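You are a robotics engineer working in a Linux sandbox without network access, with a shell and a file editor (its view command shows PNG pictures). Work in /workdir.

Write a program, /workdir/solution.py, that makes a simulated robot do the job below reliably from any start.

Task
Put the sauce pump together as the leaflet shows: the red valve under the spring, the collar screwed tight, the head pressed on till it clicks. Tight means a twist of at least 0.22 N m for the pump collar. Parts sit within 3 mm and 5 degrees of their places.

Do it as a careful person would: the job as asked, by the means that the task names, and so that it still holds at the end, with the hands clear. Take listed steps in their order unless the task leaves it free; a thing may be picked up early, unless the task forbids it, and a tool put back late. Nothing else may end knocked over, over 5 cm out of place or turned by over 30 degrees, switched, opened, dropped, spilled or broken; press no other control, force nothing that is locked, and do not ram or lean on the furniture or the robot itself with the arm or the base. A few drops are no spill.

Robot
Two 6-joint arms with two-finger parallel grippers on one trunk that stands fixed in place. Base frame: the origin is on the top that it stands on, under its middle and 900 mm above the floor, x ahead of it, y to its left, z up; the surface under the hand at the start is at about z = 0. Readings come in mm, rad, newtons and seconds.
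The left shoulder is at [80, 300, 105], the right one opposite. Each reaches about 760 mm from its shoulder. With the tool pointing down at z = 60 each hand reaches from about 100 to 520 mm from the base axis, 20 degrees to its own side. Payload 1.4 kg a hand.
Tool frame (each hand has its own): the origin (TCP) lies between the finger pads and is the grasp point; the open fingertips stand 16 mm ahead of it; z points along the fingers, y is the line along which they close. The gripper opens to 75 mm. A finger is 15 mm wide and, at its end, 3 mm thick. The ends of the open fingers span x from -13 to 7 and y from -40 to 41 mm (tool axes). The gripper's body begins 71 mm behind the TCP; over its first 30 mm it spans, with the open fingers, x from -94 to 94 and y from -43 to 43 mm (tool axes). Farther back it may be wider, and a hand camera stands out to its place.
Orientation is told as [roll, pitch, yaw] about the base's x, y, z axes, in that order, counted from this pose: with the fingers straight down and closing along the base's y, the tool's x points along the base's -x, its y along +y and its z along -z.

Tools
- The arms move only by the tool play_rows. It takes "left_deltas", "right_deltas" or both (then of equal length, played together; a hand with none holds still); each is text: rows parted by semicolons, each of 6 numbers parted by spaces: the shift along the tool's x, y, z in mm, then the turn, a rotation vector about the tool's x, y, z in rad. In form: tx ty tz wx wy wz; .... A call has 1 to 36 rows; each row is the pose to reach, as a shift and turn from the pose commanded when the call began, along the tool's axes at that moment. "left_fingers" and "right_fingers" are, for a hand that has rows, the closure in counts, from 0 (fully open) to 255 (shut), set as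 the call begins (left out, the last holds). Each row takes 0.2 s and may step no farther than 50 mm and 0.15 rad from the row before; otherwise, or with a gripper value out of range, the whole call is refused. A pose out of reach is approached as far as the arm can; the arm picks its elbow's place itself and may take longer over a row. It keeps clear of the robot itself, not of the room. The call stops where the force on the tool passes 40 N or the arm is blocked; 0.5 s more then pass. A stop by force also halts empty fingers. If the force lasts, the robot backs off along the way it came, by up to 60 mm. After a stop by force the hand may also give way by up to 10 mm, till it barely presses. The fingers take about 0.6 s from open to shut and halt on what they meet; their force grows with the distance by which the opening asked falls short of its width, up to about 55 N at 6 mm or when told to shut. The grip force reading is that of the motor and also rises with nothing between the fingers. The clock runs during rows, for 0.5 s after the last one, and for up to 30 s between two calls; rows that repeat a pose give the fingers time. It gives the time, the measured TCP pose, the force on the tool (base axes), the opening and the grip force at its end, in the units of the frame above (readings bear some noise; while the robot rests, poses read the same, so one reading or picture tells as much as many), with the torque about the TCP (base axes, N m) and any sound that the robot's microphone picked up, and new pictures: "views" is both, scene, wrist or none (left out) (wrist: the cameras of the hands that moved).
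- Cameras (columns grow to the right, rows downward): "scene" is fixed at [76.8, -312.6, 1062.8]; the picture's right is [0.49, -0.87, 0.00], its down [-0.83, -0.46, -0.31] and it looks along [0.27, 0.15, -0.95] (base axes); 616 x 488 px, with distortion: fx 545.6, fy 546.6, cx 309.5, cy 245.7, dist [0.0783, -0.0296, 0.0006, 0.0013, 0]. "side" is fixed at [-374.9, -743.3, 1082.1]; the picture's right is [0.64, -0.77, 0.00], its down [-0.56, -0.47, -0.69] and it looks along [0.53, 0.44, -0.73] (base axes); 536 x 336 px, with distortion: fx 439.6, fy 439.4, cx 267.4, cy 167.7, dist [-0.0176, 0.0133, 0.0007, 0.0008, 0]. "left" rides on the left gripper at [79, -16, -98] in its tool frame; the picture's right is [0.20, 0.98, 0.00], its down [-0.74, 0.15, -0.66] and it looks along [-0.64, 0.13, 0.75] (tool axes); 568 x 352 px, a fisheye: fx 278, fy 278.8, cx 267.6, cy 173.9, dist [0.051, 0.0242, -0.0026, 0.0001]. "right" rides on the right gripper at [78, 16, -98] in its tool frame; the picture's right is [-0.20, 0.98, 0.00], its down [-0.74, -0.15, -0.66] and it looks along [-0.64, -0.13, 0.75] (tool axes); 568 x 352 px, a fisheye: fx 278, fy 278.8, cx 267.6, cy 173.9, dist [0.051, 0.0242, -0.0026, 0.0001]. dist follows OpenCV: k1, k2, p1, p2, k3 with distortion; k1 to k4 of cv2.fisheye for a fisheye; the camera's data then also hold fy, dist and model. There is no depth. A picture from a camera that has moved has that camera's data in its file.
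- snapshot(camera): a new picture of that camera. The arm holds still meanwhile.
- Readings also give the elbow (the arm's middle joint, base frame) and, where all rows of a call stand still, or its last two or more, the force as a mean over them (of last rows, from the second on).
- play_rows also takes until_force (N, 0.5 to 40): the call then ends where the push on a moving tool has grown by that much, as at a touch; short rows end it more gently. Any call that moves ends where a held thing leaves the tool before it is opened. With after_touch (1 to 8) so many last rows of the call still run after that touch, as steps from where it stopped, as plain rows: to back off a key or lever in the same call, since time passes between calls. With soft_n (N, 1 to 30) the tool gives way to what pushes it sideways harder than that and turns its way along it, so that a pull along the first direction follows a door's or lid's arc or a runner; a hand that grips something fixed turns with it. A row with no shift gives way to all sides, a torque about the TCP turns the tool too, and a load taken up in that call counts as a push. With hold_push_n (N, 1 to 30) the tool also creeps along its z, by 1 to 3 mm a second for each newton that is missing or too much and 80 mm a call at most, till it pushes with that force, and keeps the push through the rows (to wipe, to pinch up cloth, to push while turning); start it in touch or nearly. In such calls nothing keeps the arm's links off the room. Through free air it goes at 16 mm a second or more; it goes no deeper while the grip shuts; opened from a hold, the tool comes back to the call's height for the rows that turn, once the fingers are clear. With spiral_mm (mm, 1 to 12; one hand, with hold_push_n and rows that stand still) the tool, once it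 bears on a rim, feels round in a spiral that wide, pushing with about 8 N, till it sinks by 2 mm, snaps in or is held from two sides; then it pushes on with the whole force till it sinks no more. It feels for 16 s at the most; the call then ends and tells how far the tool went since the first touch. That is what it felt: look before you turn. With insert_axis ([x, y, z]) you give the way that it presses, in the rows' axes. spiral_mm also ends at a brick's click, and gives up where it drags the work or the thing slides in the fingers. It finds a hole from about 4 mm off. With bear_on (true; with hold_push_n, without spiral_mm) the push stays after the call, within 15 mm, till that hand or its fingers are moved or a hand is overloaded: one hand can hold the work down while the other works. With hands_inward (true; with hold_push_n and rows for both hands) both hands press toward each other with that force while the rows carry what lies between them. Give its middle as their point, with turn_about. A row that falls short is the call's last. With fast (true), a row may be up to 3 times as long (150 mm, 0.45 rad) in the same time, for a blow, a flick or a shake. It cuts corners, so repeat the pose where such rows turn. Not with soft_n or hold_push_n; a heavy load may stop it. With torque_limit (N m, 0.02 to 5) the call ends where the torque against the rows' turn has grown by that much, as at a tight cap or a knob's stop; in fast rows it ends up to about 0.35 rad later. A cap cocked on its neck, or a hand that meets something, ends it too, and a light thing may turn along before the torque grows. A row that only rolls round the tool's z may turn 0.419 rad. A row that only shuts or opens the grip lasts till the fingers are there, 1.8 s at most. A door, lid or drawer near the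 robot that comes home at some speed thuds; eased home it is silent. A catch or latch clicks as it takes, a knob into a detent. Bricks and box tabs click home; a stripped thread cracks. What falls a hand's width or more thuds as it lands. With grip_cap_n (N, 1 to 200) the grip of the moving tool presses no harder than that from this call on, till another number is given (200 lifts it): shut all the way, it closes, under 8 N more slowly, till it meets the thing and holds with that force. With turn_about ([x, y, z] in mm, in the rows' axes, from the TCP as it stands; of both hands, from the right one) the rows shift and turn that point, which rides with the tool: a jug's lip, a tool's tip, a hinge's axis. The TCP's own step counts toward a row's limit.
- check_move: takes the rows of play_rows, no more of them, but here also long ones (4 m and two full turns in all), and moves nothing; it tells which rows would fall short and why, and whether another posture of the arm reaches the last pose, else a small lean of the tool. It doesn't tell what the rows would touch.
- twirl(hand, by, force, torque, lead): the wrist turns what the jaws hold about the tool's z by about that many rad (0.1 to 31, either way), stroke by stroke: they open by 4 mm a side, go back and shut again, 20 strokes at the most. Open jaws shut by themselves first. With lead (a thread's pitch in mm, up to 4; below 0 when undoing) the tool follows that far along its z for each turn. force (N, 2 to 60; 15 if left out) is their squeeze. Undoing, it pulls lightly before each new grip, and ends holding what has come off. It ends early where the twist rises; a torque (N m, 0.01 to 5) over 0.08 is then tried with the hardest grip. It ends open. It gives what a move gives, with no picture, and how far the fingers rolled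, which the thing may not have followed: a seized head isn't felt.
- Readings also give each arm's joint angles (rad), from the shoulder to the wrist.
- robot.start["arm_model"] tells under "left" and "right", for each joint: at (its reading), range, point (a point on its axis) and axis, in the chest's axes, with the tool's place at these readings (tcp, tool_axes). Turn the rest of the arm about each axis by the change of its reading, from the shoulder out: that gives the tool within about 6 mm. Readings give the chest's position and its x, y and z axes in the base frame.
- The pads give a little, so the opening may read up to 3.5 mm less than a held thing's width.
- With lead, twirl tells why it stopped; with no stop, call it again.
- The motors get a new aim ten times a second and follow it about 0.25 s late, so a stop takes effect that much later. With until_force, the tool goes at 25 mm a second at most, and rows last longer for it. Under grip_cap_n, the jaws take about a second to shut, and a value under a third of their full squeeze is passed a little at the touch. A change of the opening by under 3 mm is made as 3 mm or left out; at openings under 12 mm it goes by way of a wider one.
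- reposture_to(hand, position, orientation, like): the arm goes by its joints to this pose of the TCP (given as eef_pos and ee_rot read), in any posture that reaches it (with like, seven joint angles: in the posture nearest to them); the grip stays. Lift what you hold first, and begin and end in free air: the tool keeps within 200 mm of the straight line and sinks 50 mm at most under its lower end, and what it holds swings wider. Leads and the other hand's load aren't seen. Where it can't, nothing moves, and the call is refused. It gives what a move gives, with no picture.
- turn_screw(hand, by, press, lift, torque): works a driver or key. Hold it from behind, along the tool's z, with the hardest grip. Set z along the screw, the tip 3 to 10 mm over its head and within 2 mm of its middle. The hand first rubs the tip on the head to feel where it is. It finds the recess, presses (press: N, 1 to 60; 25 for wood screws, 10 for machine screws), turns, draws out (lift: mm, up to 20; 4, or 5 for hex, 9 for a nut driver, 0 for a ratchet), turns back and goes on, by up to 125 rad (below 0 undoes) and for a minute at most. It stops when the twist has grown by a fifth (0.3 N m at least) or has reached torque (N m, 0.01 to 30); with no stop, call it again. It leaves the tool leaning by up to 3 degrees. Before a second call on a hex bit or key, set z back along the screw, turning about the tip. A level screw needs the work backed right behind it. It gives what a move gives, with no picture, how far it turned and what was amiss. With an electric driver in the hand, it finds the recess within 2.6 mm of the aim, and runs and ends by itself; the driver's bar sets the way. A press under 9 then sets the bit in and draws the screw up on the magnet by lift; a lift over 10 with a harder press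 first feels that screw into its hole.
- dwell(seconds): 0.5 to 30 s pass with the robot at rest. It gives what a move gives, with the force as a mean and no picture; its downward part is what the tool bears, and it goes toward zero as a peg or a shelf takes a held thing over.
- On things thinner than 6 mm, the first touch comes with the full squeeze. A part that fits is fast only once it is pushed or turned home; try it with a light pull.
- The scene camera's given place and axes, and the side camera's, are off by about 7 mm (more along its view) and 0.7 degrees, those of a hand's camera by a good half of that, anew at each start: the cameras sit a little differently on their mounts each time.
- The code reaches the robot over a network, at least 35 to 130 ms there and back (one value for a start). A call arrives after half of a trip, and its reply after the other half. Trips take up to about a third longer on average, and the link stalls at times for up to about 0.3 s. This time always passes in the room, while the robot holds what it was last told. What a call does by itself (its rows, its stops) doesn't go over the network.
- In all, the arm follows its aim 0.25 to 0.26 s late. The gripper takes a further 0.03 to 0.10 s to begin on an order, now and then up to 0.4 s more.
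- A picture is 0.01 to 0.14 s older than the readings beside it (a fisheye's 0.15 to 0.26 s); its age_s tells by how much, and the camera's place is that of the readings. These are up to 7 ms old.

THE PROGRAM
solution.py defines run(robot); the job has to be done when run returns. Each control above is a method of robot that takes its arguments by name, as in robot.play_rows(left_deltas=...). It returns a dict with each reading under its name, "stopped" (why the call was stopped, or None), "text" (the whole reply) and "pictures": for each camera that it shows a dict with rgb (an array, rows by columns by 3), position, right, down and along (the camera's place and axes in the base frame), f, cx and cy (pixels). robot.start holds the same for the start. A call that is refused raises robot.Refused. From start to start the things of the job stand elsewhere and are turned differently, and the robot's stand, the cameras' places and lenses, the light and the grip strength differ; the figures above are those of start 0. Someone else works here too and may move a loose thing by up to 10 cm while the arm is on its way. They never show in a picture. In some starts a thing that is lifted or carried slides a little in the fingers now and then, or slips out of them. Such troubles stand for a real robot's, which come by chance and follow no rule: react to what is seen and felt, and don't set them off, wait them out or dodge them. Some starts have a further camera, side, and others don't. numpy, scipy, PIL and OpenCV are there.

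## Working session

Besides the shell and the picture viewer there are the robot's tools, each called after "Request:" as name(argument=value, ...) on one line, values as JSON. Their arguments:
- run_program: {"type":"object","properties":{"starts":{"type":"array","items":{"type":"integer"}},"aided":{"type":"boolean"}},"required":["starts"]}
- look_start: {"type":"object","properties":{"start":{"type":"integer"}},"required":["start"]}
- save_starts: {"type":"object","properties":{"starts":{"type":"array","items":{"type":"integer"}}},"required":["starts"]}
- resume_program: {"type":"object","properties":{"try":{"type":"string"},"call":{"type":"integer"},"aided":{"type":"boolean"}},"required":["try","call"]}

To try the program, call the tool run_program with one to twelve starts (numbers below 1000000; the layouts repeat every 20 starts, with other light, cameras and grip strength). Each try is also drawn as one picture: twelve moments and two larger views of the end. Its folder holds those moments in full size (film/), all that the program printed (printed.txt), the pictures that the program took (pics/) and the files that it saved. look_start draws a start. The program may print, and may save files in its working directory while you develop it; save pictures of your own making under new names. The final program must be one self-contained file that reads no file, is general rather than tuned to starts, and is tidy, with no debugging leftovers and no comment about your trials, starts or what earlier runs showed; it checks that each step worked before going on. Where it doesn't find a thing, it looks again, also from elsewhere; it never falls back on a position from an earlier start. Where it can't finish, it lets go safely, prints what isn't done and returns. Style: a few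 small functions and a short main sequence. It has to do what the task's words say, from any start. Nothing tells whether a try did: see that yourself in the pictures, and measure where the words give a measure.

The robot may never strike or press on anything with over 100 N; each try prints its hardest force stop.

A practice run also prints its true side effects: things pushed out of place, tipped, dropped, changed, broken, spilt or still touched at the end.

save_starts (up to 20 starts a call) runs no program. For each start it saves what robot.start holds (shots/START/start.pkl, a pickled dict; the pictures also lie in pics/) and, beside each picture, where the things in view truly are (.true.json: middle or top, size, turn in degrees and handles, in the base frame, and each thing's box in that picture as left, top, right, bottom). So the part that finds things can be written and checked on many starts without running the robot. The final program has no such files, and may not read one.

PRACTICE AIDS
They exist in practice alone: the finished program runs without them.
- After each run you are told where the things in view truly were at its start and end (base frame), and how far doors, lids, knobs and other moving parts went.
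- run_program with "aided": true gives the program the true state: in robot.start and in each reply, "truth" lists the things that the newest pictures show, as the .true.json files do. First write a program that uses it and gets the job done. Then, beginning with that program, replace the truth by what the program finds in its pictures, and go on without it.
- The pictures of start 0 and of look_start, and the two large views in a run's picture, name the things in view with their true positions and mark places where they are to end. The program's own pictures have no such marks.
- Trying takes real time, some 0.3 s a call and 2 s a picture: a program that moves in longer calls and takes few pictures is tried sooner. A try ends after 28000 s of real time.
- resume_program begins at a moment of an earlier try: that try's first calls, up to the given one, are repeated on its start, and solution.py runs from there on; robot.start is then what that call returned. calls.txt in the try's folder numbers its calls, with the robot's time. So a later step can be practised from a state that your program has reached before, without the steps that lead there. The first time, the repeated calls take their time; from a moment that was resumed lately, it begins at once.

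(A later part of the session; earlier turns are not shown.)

```bash
cd /workdir; cat src/b_shapes.py src/e_plan.py
```

```text
# ---------------------------------------------------------------- shapes

class Solid:
    """The convex hull of some corners, with points spread along its edges."""

    def __init__(self, corners, colour=None):
        self.corners, self.colour = np.array(corners, float), colour
        self.centre = self.corners.mean(0)
        self.radius = norm(self.corners - self.centre, axis=1).max()
        hull = ConvexHull(self.corners)
        self.planes, normals, samples = np.unique(hull.equations.round(5), axis=0), hull.equations[:, :3], []
        for face, k in zip(*np.nonzero(hull.neighbors > np.arange(len(normals))[:, None])):
            other = hull.neighbors[face, k]
            if normals[face] @ normals[other] < 0.9999:
                a, b = self.corners[np.delete(hull.simplices[face], k)]
                count = int(norm(b - a) / max(3, self.radius / 12)) + 1
                samples += [(a + (i + 0.5) / count * (b - a), (b - a) / count, normals[face], normals[other])
                            for i in range(count)]
        self.points, self.along, *self.faces = np.moveaxis(np.array(samples), 1, 0)

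    @cached_property
    def skin(self):
        """Points spread over the surface."""
        spacing, triangles = np.clip(self.radius / 9, 4, 14), self.corners[ConvexHull(self.corners).simplices]
        shares = np.array([(a, b, 24 - a - b) for a in range(25) for b in range(25 - a)]) / 24
        points = np.vstack([self.corners, *(shares @ triangles)])
        return points[np.unique(np.round(points / spacing), axis=0, return_index=True)[1]]

    def moved(self, pose):
        return Solid(apply(pose, self.corners), self.colour)

    def distance(self, points, within):
        """Negative inside; from outside a lower bound, which is a close one within that distance."""
        distance = norm(points - self.centre, axis=-1) - self.radius
        near = distance < within
        distance[near] = (points[near] @ self.planes[:, :3].T + self.planes[:, 3]).max(-1)
        return distance

    def hides(self, eye, points, depth=1.0):
        """Whether the line from the eye to each point, drawn out by depth, passes through the solid."""
        lines, middle = points - eye, self.centre - eye
        hidden = (lines @ middle) ** 2 > (lines ** 2).sum(-1) * (middle @ middle - self.radius ** 2)
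        if hidden.any():
            slope = lines[hidden] @ self.planes[:, :3].T + 1e-12
            meet = -(eye @ self.planes[:, :3].T + self.planes[:, 3] + 0.05) / slope
            enter, leave = np.where(slope < 0, meet, 0).max(-1), np.where(slope > 0, meet, depth).min(-1)
            hidden[hidden] = np.maximum(enter, 0) < np.minimum(leave, depth)
        return hidden


def slab(width, depth, corner, low, high, colour=None):
    """An upright block with rounded corners."""
    angles = (np.arange(32) + 0.5) * np.pi / 16
    round_ = np.c_[np.cos(angles), np.sin(angles)]
    rim = np.sign(round_) * [width / 2 - corner, depth / 2 - corner] + 1.002 * corner * round_
    return Solid([(*point, z) for point in rim for z in (low, high)], colour)


def disc(width, low, high, colour=None):
    return slab(width, width, width / 2, low, high, colour)


def lathe(colour, *profile):
    """A round solid from pairs of width and height."""
    return Solid(np.vstack([disc(width, z, z + 1).corners[::2] for width, z in profile]), colour)


def hole(width, height):
    return disc(width, height - 0.05, height + 0.05, "hole")


def box(x, y, z, colour=None):
    return Solid(list(itertools.product(x, y, z)), colour)


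@dataclass(eq=False)
class Thing:
    name: str
    solids: list
    pose: np.ndarray = None
    berth: float = 1.0  # how wide a berth it is given, compared with other things

    def outline(self, eye):
        """Where each coloured solid ends as seen from the eye: its colour and, in the thing's frame, the points,
        the outward directions and the steps along the edge."""
        eye = place(inv(self.pose) @ shift(eye))
        for solid in (solid for solid in self.solids if solid.colour):
            facing = [((eye - solid.points) * normals).sum(1) > 0 for normals in solid.faces]
            rim = np.nonzero(facing[0] != facing[1])[0]
            for other in (other for other in self.solids if other is not solid):
                rim = rim[~other.hides(eye, solid.points[rim], 9 if other.colour == solid.colour else 1)]
            yield solid.colour, solid.points[rim], sum(solid.faces)[rim], solid.along[rim]

    def hides(self, eye, points):
        eye, points = place(inv(self.pose) @ shift(eye)), apply(inv(self.pose), points)
        return np.any([solid.hides(eye, points) for solid in self.solids], axis=0)

    def distance(self, points, within=30.0):
        local = apply(inv(self.pose), points)
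        return np.min([solid.distance(local, within) for solid in self.solids], axis=0)

    def at(self, pose):
        return replace(self, pose=pose)


def clearance(movers, obstacles, enough=12.0):
    """The narrowest gap, counted in berths, for each pose in the movers' stacks of poses."""
    gaps = np.full(len(movers[0].pose), enough)
    pieces = [(mover.pose, solid) for mover in movers for solid in mover.solids]
    centres = np.array([place(poses @ shift(solid.centre)) for poses, solid in pieces])
    for obstacle in obstacles:
        for (poses, solid), distance in zip(pieces, obstacle.distance(centres)):
            near = np.flatnonzero((distance - solid.radius < gaps * obstacle.berth) & (gaps > -5))
            for some in (near[begin:begin + 30] for begin in range(0, len(near), 30)):
                gap = obstacle.distance(apply(poses[some], solid.skin), enough * obstacle.berth).min(-1) / obstacle.berth
                gaps[some] = np.minimum(gaps[some], gap)
    return gaps


FINGER = np.array([(5.94, 0, 14.53), (5.94, 2.6, 14.53), (-6.11, 0, 14.53), (-6.11, 2.6, 14.53), (-18.63, 0, 0.53),
                   (-18.63, 4, 0.53), (6.57, 6.93, -12.85), (7.23, 16.75, -38), (7.3, 0, -57), (7.3, 16.75, -57),
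                   (-66, 0, -57), (-66, 9, -57)])
FINGERS = [Solid(FINGER), Solid(FINGER * [1, -1, 1])]
PALM = box((-99, 26), (-47, 47), (-101, -52))
BODY = [disc(62, -135, -80).moved(shift(-44 * X)),
        box((-20, 70), (-22, 22), (-112, -88)), box((58, 98), (-36, 36), (-122, -80)),
        box((-80, -8), (-42, 42), (-200, -130))]


def hand(tool, opening):
    fingers = [Thing("finger", [finger], tool @ shift(sign * opening / 2 * Y)) for finger, sign in zip(FINGERS, (1, -1))]
    return fingers + [Thing("palm", [PALM], tool), Thing("body", BODY, tool)]


def hands(view):
    """What of the grippers can get in a picture's way."""
    pieces = [(name, piece) for name in SIDES for piece in hand(*view.hands[name])]
    return [piece for name, piece in pieces if (name, piece.name) != (view.camera, "body")]


def limbs(arm, joints, opening):
    """The arm from the elbow on, as things."""
    _, elbow, forearm, _, tool = arm.model.links(joints)
    return hand(tool, opening) + [Thing("forearm", FOREARM_SOLIDS, elbow), Thing("wrist", WRIST_SOLIDS, forearm)]


FOREARM_SOLIDS = [box((-95, -25), (-35, 35), (-30, 245))]
WRIST_SOLIDS = [box((-38, 38), (-42, 42), (-35, 100))]
UPPER_ARM_SOLIDS = [box((-42, 42), (-48, 48), (-40, 305))]

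BOARD_TOP, BOARD_COLOUR = 12.0, np.array([100, 130, 161])
SOCKETS = [disc(width, 0, height).moved(shift([x, y, BOARD_TOP]))
           for x, y, width, height in ((75, -125, 30, 8), (75, 125, 38, 16), (75, -200, 10, 14))]
BOARD = [slab(260, 620, 14, 0, BOARD_TOP, "blue"), *SOCKETS]
PLUNGER_SOCKET = np.array([75, -125, BOARD_TOP])


def fixtures(board):
    """What stands fast: the top, the board with its sockets, the robot's feet, and room for what is behind the board."""
    leaflet = Solid([(x, y, z) for x, z in ((190, 0), (360, 270), (420, 270), (420, 0)) for y in (0, 490)])
    printer = [box((175, 260), (-150, -45), (0, 28)), box((224, 400), (-165, -25), (0, 102))]
    sealer = [box((97, 400), (-545, -345), (0, 58)), box((240, 400), (-620, -245), (0, 230))]
    behind = [leaflet, *printer, *sealer, box((15, 130), (325, 550), (0, 105)), box((110, 400), (440, 800), (0, 330))]
    feet = [disc(width, 0, height).moved(shift([x, y, 0]))
            for x, y, width, height in ((0, 0, 110, 600), (60, 300, 110, 150), (60, -300, 110, 150))]
    return [Thing("top", [box((-300, 900), (-900, 900), (-50, -1.5))], np.eye(4), 0.3),
            Thing("board", [slab(266, 626, 14, 0, BOARD_TOP - 1)], board.pose, 0.3), Thing("behind", behind, board.pose, 0.7),
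            Thing("sockets", SOCKETS, board.pose), Thing("feet", feet, np.eye(4))]


@dataclass
class Gate:
    """Where a rim of a part has to pass a rim of one that is in place."""
    target: str
    own: float  # the two rims' heights in their parts' frames
    other: float
    depth: float  # how far the part is led in
    inside: float  # how far it has to go to be surely past the rim
    force: float = 7.0  # the push that this may take
    feel: tuple = (3.5, 5)  # how widely to feel about for the opening
    catch: float = 0.0  # how far off the middle it may be for a harder push to be of use
    blocked: float = 0.0  # how far the part that went in before may still stick out there
    narrows: float = 0.0  # how much lower the way is narrowest


@dataclass(eq=False)
class Part(Thing):
    """A part of the pump; its frame lies in the middle of its underside. Heights on the pump count from the
    crock's underside, and the crock's label and the head's spout point along x."""
    grips: tuple = ()  # where it can be held: height and width, best first
    turns: int = 24  # in how many positions about its axis it is the same
    gates: tuple = ()  # the narrow places that it has to pass
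    mouth: float = 0.0  # its height when just clear of the pump
    free: float = 0.0  # the height from which it can be let go
    seat: float = 0.0  # its height when home
    spare: float = 2.0  # how much higher it may be left
    sway: float = 1.5  # by about how many degrees it can lean there
    lean: float = 4.0  # by how many degrees it may be left leaning
    force: float = 8.0  # the hardest push that it is given
    reversible: bool = False
    peg: bool = False  # it goes into a hole that the fingers cannot follow it into

    @property
    def middle(self):
        return self.solids[0].centre * Z

    @property
    def length(self):
        return max(solid.corners[:, 2].max() for solid in self.solids)


NECK_TOP, BARREL_TOP = 120.0, 130.0
SUNK = ("valve", "spring")  # these are only set into the barrel; the plunger takes them home


@cache
def joined(first, *others):
    """The solids of these parts as they sit on the pump, in the first one's frame."""
    return first.solids + [solid.moved(shift((part.seat - first.seat) * Z)) for part in others for solid in part.solids]


def pump_parts():
    """The parts in the leaflet's order."""
    spout = disc(7.3, 15, 59, "brown").moved(shift(15.3 * Z) @ turn(Y, 90 * DEG))
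    nozzle = disc(7, 0, 9, "brown").moved(shift([58, 0, 15.3]) @ turn(Y, 142 * DEG))
    ring = dict(solids=[disc(24, 0, 12, "yellow"), hole(13, 0), hole(13, 12)], grips=((11, 24), (13, 24), (6, 24)),
                gates=(Gate("plunger", 0, 95, 20, 15, narrows=10),), mouth=197, free=178, spare=3, lean=6, reversible=True)
    parts = [
        Part("crock", [slab(110, 110, 8, 1, 99, "cream"), slab(111.5, 111.5, 8, 0, 100, "pale"),
                       slab(100, 100, 6, 100, 100.1, "hole")], turns=1),
        Part("lid", [slab(114, 114, 10, 9, 11, "white"), slab(113, 113, 10, 6, 9), slab(98, 98, 8, 0, 6),
                     disc(35.5, 11, 26, "steel"), hole(28, 26.5)],
             grips=((23, 36), (25, 36)), turns=4, gates=(Gate("crock", 0, 100, 6, 3),),
             mouth=100, free=94, seat=94, spare=3.3, lean=1.9),
        Part("barrel", [lathe("white", (24, 0), (28, 2), (28, 86)), disc(35, 86, 96, "white"), hole(22.4, 96)],
             grips=((95, 35), (68, 28), (50, 28), (32, 28), (14, 28)), gates=(Gate("lid", 0, 26, 14, 3, 9, (2.5,), 2.2),),
             mouth=120, free=103, seat=34, sway=0.4, force=24, peg=True),
        Part("valve", [lathe("red", (17, 0), (20.5, 1.7), (20.5, 14.3), (17, 16))], grips=((17, 21), (15, 21), (8, 21)),
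             gates=(Gate("barrel", 0, 96, 7, 1.5, 13, (), 2.2),),
             mouth=130, free=126, seat=40, spare=90, force=16, reversible=True, peg=True),
        Part("spring", [disc(20, 0, 46, "coil")], grips=((42, 20), (25, 20)),
             gates=(Gate("barrel", 0, 96, 10, 3, 15, (), 1.3, 10),),
             mouth=130, free=100, seat=56, spare=48, force=29, reversible=True, peg=True),
        Part("plunger", [disc(20.5, 0, 17.5, "black"), disc(22, 7, 11.7, "white"),
                         disc(12, 17.5, 85, "steel"), lathe("steel", (7.7, 85), (7.7, 93), (5, 95))],
             grips=((58, 12), (72, 12)), gates=(Gate("barrel", 0, 96, 10, 3, 25, (), 1.3, 13),),
             mouth=130, free=104, seat=102, sway=5, lean=12, force=33, peg=True),
        Part("collar", [disc(46, 0, 26, "black"), hole(12.8, 26), hole(36, 0)], grips=((17, 46), (21, 46), (13, 46)),
             gates=(Gate("plunger", 22, 95, 20, 15, narrows=10), Gate("barrel", 0, 96, 8, 4)),
             mouth=197, free=121, seat=108),
        Part("first ring", **ring, seat=134),
        Part("second ring", **ring, seat=146),
        Part("head", [lathe("brown", (33, 0), (34, 0.5), (34, 19.9), (30, 23.3)), spout, nozzle], grips=((14, 34), (18, 34)),
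             turns=1, gates=(Gate("plunger", 0, 95, 9, 4, 15, (2.5, 4), 2.2),),
             mouth=197, free=188, seat=188, spare=3, sway=7, lean=3, force=28)]
    return {part.name: part for part in parts}
# ---------------------------------------------------------------- planning

TIGHT = 0.42  # the twist that is given to the collar, in N m
BACK_OFF, LIFT, SPARE = 55.0, 35.0, 15.0  # the way in along the fingers, the way up, and the opening beyond a part's width
HOVER = 5.0  # how high over a rim a part is lined up with it
GRAZING = -100
SPINS = turn(Z, np.arange(0, 360, 15) * DEG)


@dataclass
class Grasps:
    """Ways to hold a part, as arrays over heading and kind: the tool in the part's frame, the width held, and merit."""
    tools: np.ndarray
    widths: np.ndarray
    merits: np.ndarray


@cache
def grasps_of(part):
    """Across the part's axis at each of its grips and at any lean, and by its two ends."""
    kinds = [(height, width, lean, 0, rank) for rank, (height, width) in enumerate(part.grips) for lean in range(-145, 146, 10)]
    kinds += [(part.middle[2], part.length, 90, roll, 4) for roll in (-90, 90) if part.length < 50]
    height, width, lean, roll, rank = np.array(kinds, float).T
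    tools = SPINS[:, None] @ tool_pose(height[:, None] * Z, 0, lean * DEG, roll * DEG) @ shift(-PINCH)
    widths = np.tile(width, (len(SPINS), 1))
    unlike = len(SPINS) // part.turns
    gaps = clearance(hand(tools[:unlike].reshape(-1, 4, 4), widths[:unlike].reshape(-1, 1) + 3), [part.at(np.eye(4))], 1.0)
    return Grasps(tools, widths, np.float32(np.where(np.resize(gaps, widths.shape) > 0.7, -rank, -np.inf)))


def ease(arm, stations, wanted, obstacles):
    """How comfortably the arm takes all stations, each a pair of tool poses and openings; -inf where it cannot,
    and far below zero where it might graze something."""
    joints = [arm.model.solve(tools[wanted]) for tools, _ in stations]
    slack = np.min([room(q) for q in joints], axis=0)
    gaps = np.where(slack > 0.04, 10.0, -9)
    for q, (_, openings) in zip(joints, stations):
        open_ = gaps > -3
        if open_.any():
            movers = limbs(arm, q[open_], np.minimum(openings[wanted][open_, None], 75))
            gaps[open_] = np.minimum(gaps[open_], clearance(movers, obstacles, 10.0))
    scores = np.full(wanted.shape, -np.inf, np.float32)
    scores[wanted] = np.where(gaps > -3, np.minimum(slack, 0.3) / 0.1 + gaps / 2 + GRAZING * (gaps < 3) * (1.3 - gaps / 20), -np.inf)
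    return scores


def ease_at_rest(arms, pose, grasps, obstacles):
    """For each arm and grasp: the ease of taking a part up from this pose, or of setting it down there."""
    tools, opening = pose @ grasps.tools, grasps.widths + SPARE
    stations = [(tools @ shift(-back * Z), opening + 75 * (back > 30)) for back in (0, 10, 22, BACK_OFF)]
    stations.append((shift(LIFT * Z) @ tools, grasps.widths))
    lean = np.pi - tilt(tools)
    wanted = np.isfinite(grasps.merits).any(0) & (lean < 50 * DEG + place(tools)[..., 2] / 150)
    return np.array([ease(arm, stations, wanted, obstacles) - abs(lean - 20 * DEG) / (30 * DEG) for arm in arms], np.float32)


def lowest_hold(part, tools):
    """How far down on the pump the part can be carried, with the tool held like this in the part's frame."""
    fingertips = apply(tools, FINGER[:6])[..., 2].min(-1)
    return np.maximum(part.seat, (part.mouth if part.peg else part.seat) + 1.5 - fingertips)


def arrival(part):
    """The height on the pump to which a part is brought before it is looked at."""
    return part.mouth + 16 + part.gates[0].blocked / 2


def steep(arm, grasps):
    """Whether the hand's camera looks down on the part rather than at its side."""
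    return unit(place(grasps.tools @ arm.model.mount - grasps.tools @ shift(PINCH)))[..., 2] > np.cos(38 * DEG)


def ease_at_pump(arms, part, crock, grasps, obstacles):
    """The same for putting it on the pump. It is better if the hand's camera sees what the part goes into, and if
    the other arm can look along the line on which the fingers close, as a part may swing about that line."""
    height, lean = lowest_hold(part, grasps.tools), np.pi - tilt(grasps.tools)
    low, high = crock @ shift(height[..., None] * Z) @ grasps.tools, crock @ shift(arrival(part) * Z) @ grasps.tools
    opening = grasps.widths + SPARE
    stations = [(low, opening), (high, grasps.widths), (low @ shift(-BACK_OFF * Z), opening)]
    wanted = np.isfinite(grasps.merits) & (height <= part.free) & (lean < 110 * DEG) & (abs(grasps.tools[..., 2, 1]) < 0.5)
    below = place(inv(grasps.tools @ arms[0].model.mount) @ shift(-12 * Z))
    unseen = ramp(abs(np.arctan2(below[..., 1], below[..., 2])), 28 * DEG, 36 * DEG)
    merits = -abs(lean - 20 * DEG) / (20 * DEG) - 3 * steep(arms[0], grasps) - 4 * unseen
    return np.array([ease(arm, stations, wanted, obstacles) + merits
                     + 3 * abs(low[..., :2, 1] @ unit(place(crock)[:2] - [80, -300 * arm.side])) for arm in arms], np.float32)


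def spun(eases):
    """The eases for each of the SPINS that the part may be given."""
    return np.array([np.roll(eases, -k, -2) for k in range(len(SPINS))])


def same_poses(part, pose):
    return [pose] + part.reversible * [pose @ shift(2 * part.middle) @ turn(X, np.pi)]


@dataclass
class Carry:
    """One taking up and setting down: the part as it lies and as it is to lie, and the tool in its frame."""
    score: float
    arm: Arm
    start: np.ndarray
    end: np.ndarray
    tool: np.ndarray
    width: float


def best_carry(arms, grasps, starts, taking, ends, putting):
    """Taking and putting hold the eases at each of the starts and ends."""
    scores = np.array(taking)[:, None] + putting + grasps.merits
    start, end, arm, *grasp = np.unravel_index(scores.argmax(), scores.shape)
    return Carry(scores.max(), arms[arm], starts[start], ends[end], grasps.tools[tuple(grasp)], grasps.widths[tuple(grasp)])


def stops_at(spot, arms, part, board, grasps, obstacles):
    """Ways to leave a part at a spot: upright, tipped so that it falls upright, or on its side.

    For each: its poses over all spins, the ease of putting it so, and of taking it up again."""
    def eases(way):
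        pose = resting(part, shift(spot) @ way @ shift(-part.middle), board)
        fits = clearance([part.at(pose @ SPINS)], obstacles) > 1
        return pose @ SPINS, spun(ease_at_rest(arms, pose, grasps, obstacles)) + np.float32(np.where(fits, 0, -np.inf))[:, None, None, None]

    poses, upright = eases(np.eye(4))
    stops = [(poses, upright + 6, upright)]
    for spin in SPINS[::3]:
        if part.length < 30:
            stops.append((*eases(spin @ turn(Y, 30 * DEG) @ inv(spin)), upright))
        if part.name != "lid":
            poses, lying = eases(spin @ turn(Y, -90 * DEG))
            stops.append((poses, lying - 2, lying))
    return stops


def free_spots(part, board, things):
    """Places on the board with room all round for the part and a hand, the roomiest first."""
    spots = apply(board.pose, np.transpose(grid(np.arange(-80, 81, 20), np.arange(-250, 251, 25), [BOARD_TOP])))
    gaps = np.min([thing.distance(spots + 14 * Z) for thing in things if thing.name not in ("top", "board")], axis=0)
    gaps, chosen = np.minimum(gaps, 90) - norm(spots - place(part.pose), axis=1) / 20, []
    for spot in spots[np.argsort(-gaps)]:
        if all(norm(spot - other) > 90 for other in chosen):
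            chosen.append(spot)
    return chosen[:3]


def axis_grasps(arms, crock, heights, opening, obstacles):
    """For each arm and lean: the tool poses all round the pump at the first height, and its ease at all heights."""
    for arm, lean in itertools.product(arms, (15, 22, 30)):
        tools = [crock @ tool_pose(height * Z, np.arange(72) * 5 * DEG, lean * DEG) @ shift(-PINCH) for height in heights]
        stations = [(poses, np.full(72, opening)) for poses in (*tools, tools[0] @ shift(-BACK_OFF * Z))]
        yield arm, tools[0], ease(arm, stations, np.ones(72, bool), obstacles)


def route(arm, goal, obstacles):
    """Joints to pass on a free way to the goal: straight, or raised at the shoulder, or by ever wider detours."""
    def gaps(path):
        movers = limbs(arm, path, arm.opening() if arm.load else 75)
        if arm.load:
            movers.append(arm.load.at(arm.model.tool(path) @ arm.hold))
        return clearance(movers, obstacles, 30.0)

    def free(a, b):
        path = arm.between(a, b, 12)
        from_ends = norm(place(arm.model.tool(path))[:, None] - place(arm.model.tool(ends)), axis=-1)
        needed = np.minimum((np.minimum(at_ends, 22) - 3 + 0.12 * from_ends).min(1), 25)
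        return room(path).min() > min(0.02, room(a) - 0.01) and (gaps(path) >= needed).all()

    ends, random = np.array([arm.joints(), goal]), np.random.default_rng(0)
    at_ends, trees = gaps(ends), [[[ends[0]]], [[goal]]]
    if free(*ends):
        return [goal]
    for attempt in range(240):
        own, other = trees[attempt % 2], trees[1 - attempt % 2]
        way = own[random.integers(len(own)) * (attempt > 20)]
        stop = way[-1] - min(0.12 * (attempt // 2 + 1), 0.6) * np.eye(6)[1] if attempt < 10 else \
            way[-1] + random.normal([0, -0.2, 0, 0, 0, 0], 0.3)
        if free(way[-1], stop):
            own.append(way + [stop])
            for rest in sorted(other, key=lambda rest: norm(rest[-1] - stop))[:3]:
                if free(stop, rest[-1]):
                    return (own[-1] + rest[::-1])[::1 - 2 * (attempt % 2)][1:]
    raise NoWay(f"the {arm.name} arm has no free way")


def lookouts(arm, target, distances, aside):
    """Joints from which the arm's camera sees a point just beyond its fingertips, or that far to the picture's side;
    with the camera's places."""
    heading, lean, roll, distance = grid(np.arange(0, 360, 12) * DEG, np.arange(5, 70, 10) * DEG,
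                                         np.arange(-100, 101, 50) * DEG, distances)
    seen = apply(arm.model.mount, distance[:, None] * unit([aside, -0.24, 1]))
    joints = arm.model.solve(tool_pose(target, heading, lean, roll) @ shift(-seen))
    joints = joints[room(joints) > 0.08]
    return joints, place(arm.model.tool(joints) @ arm.model.mount)
```

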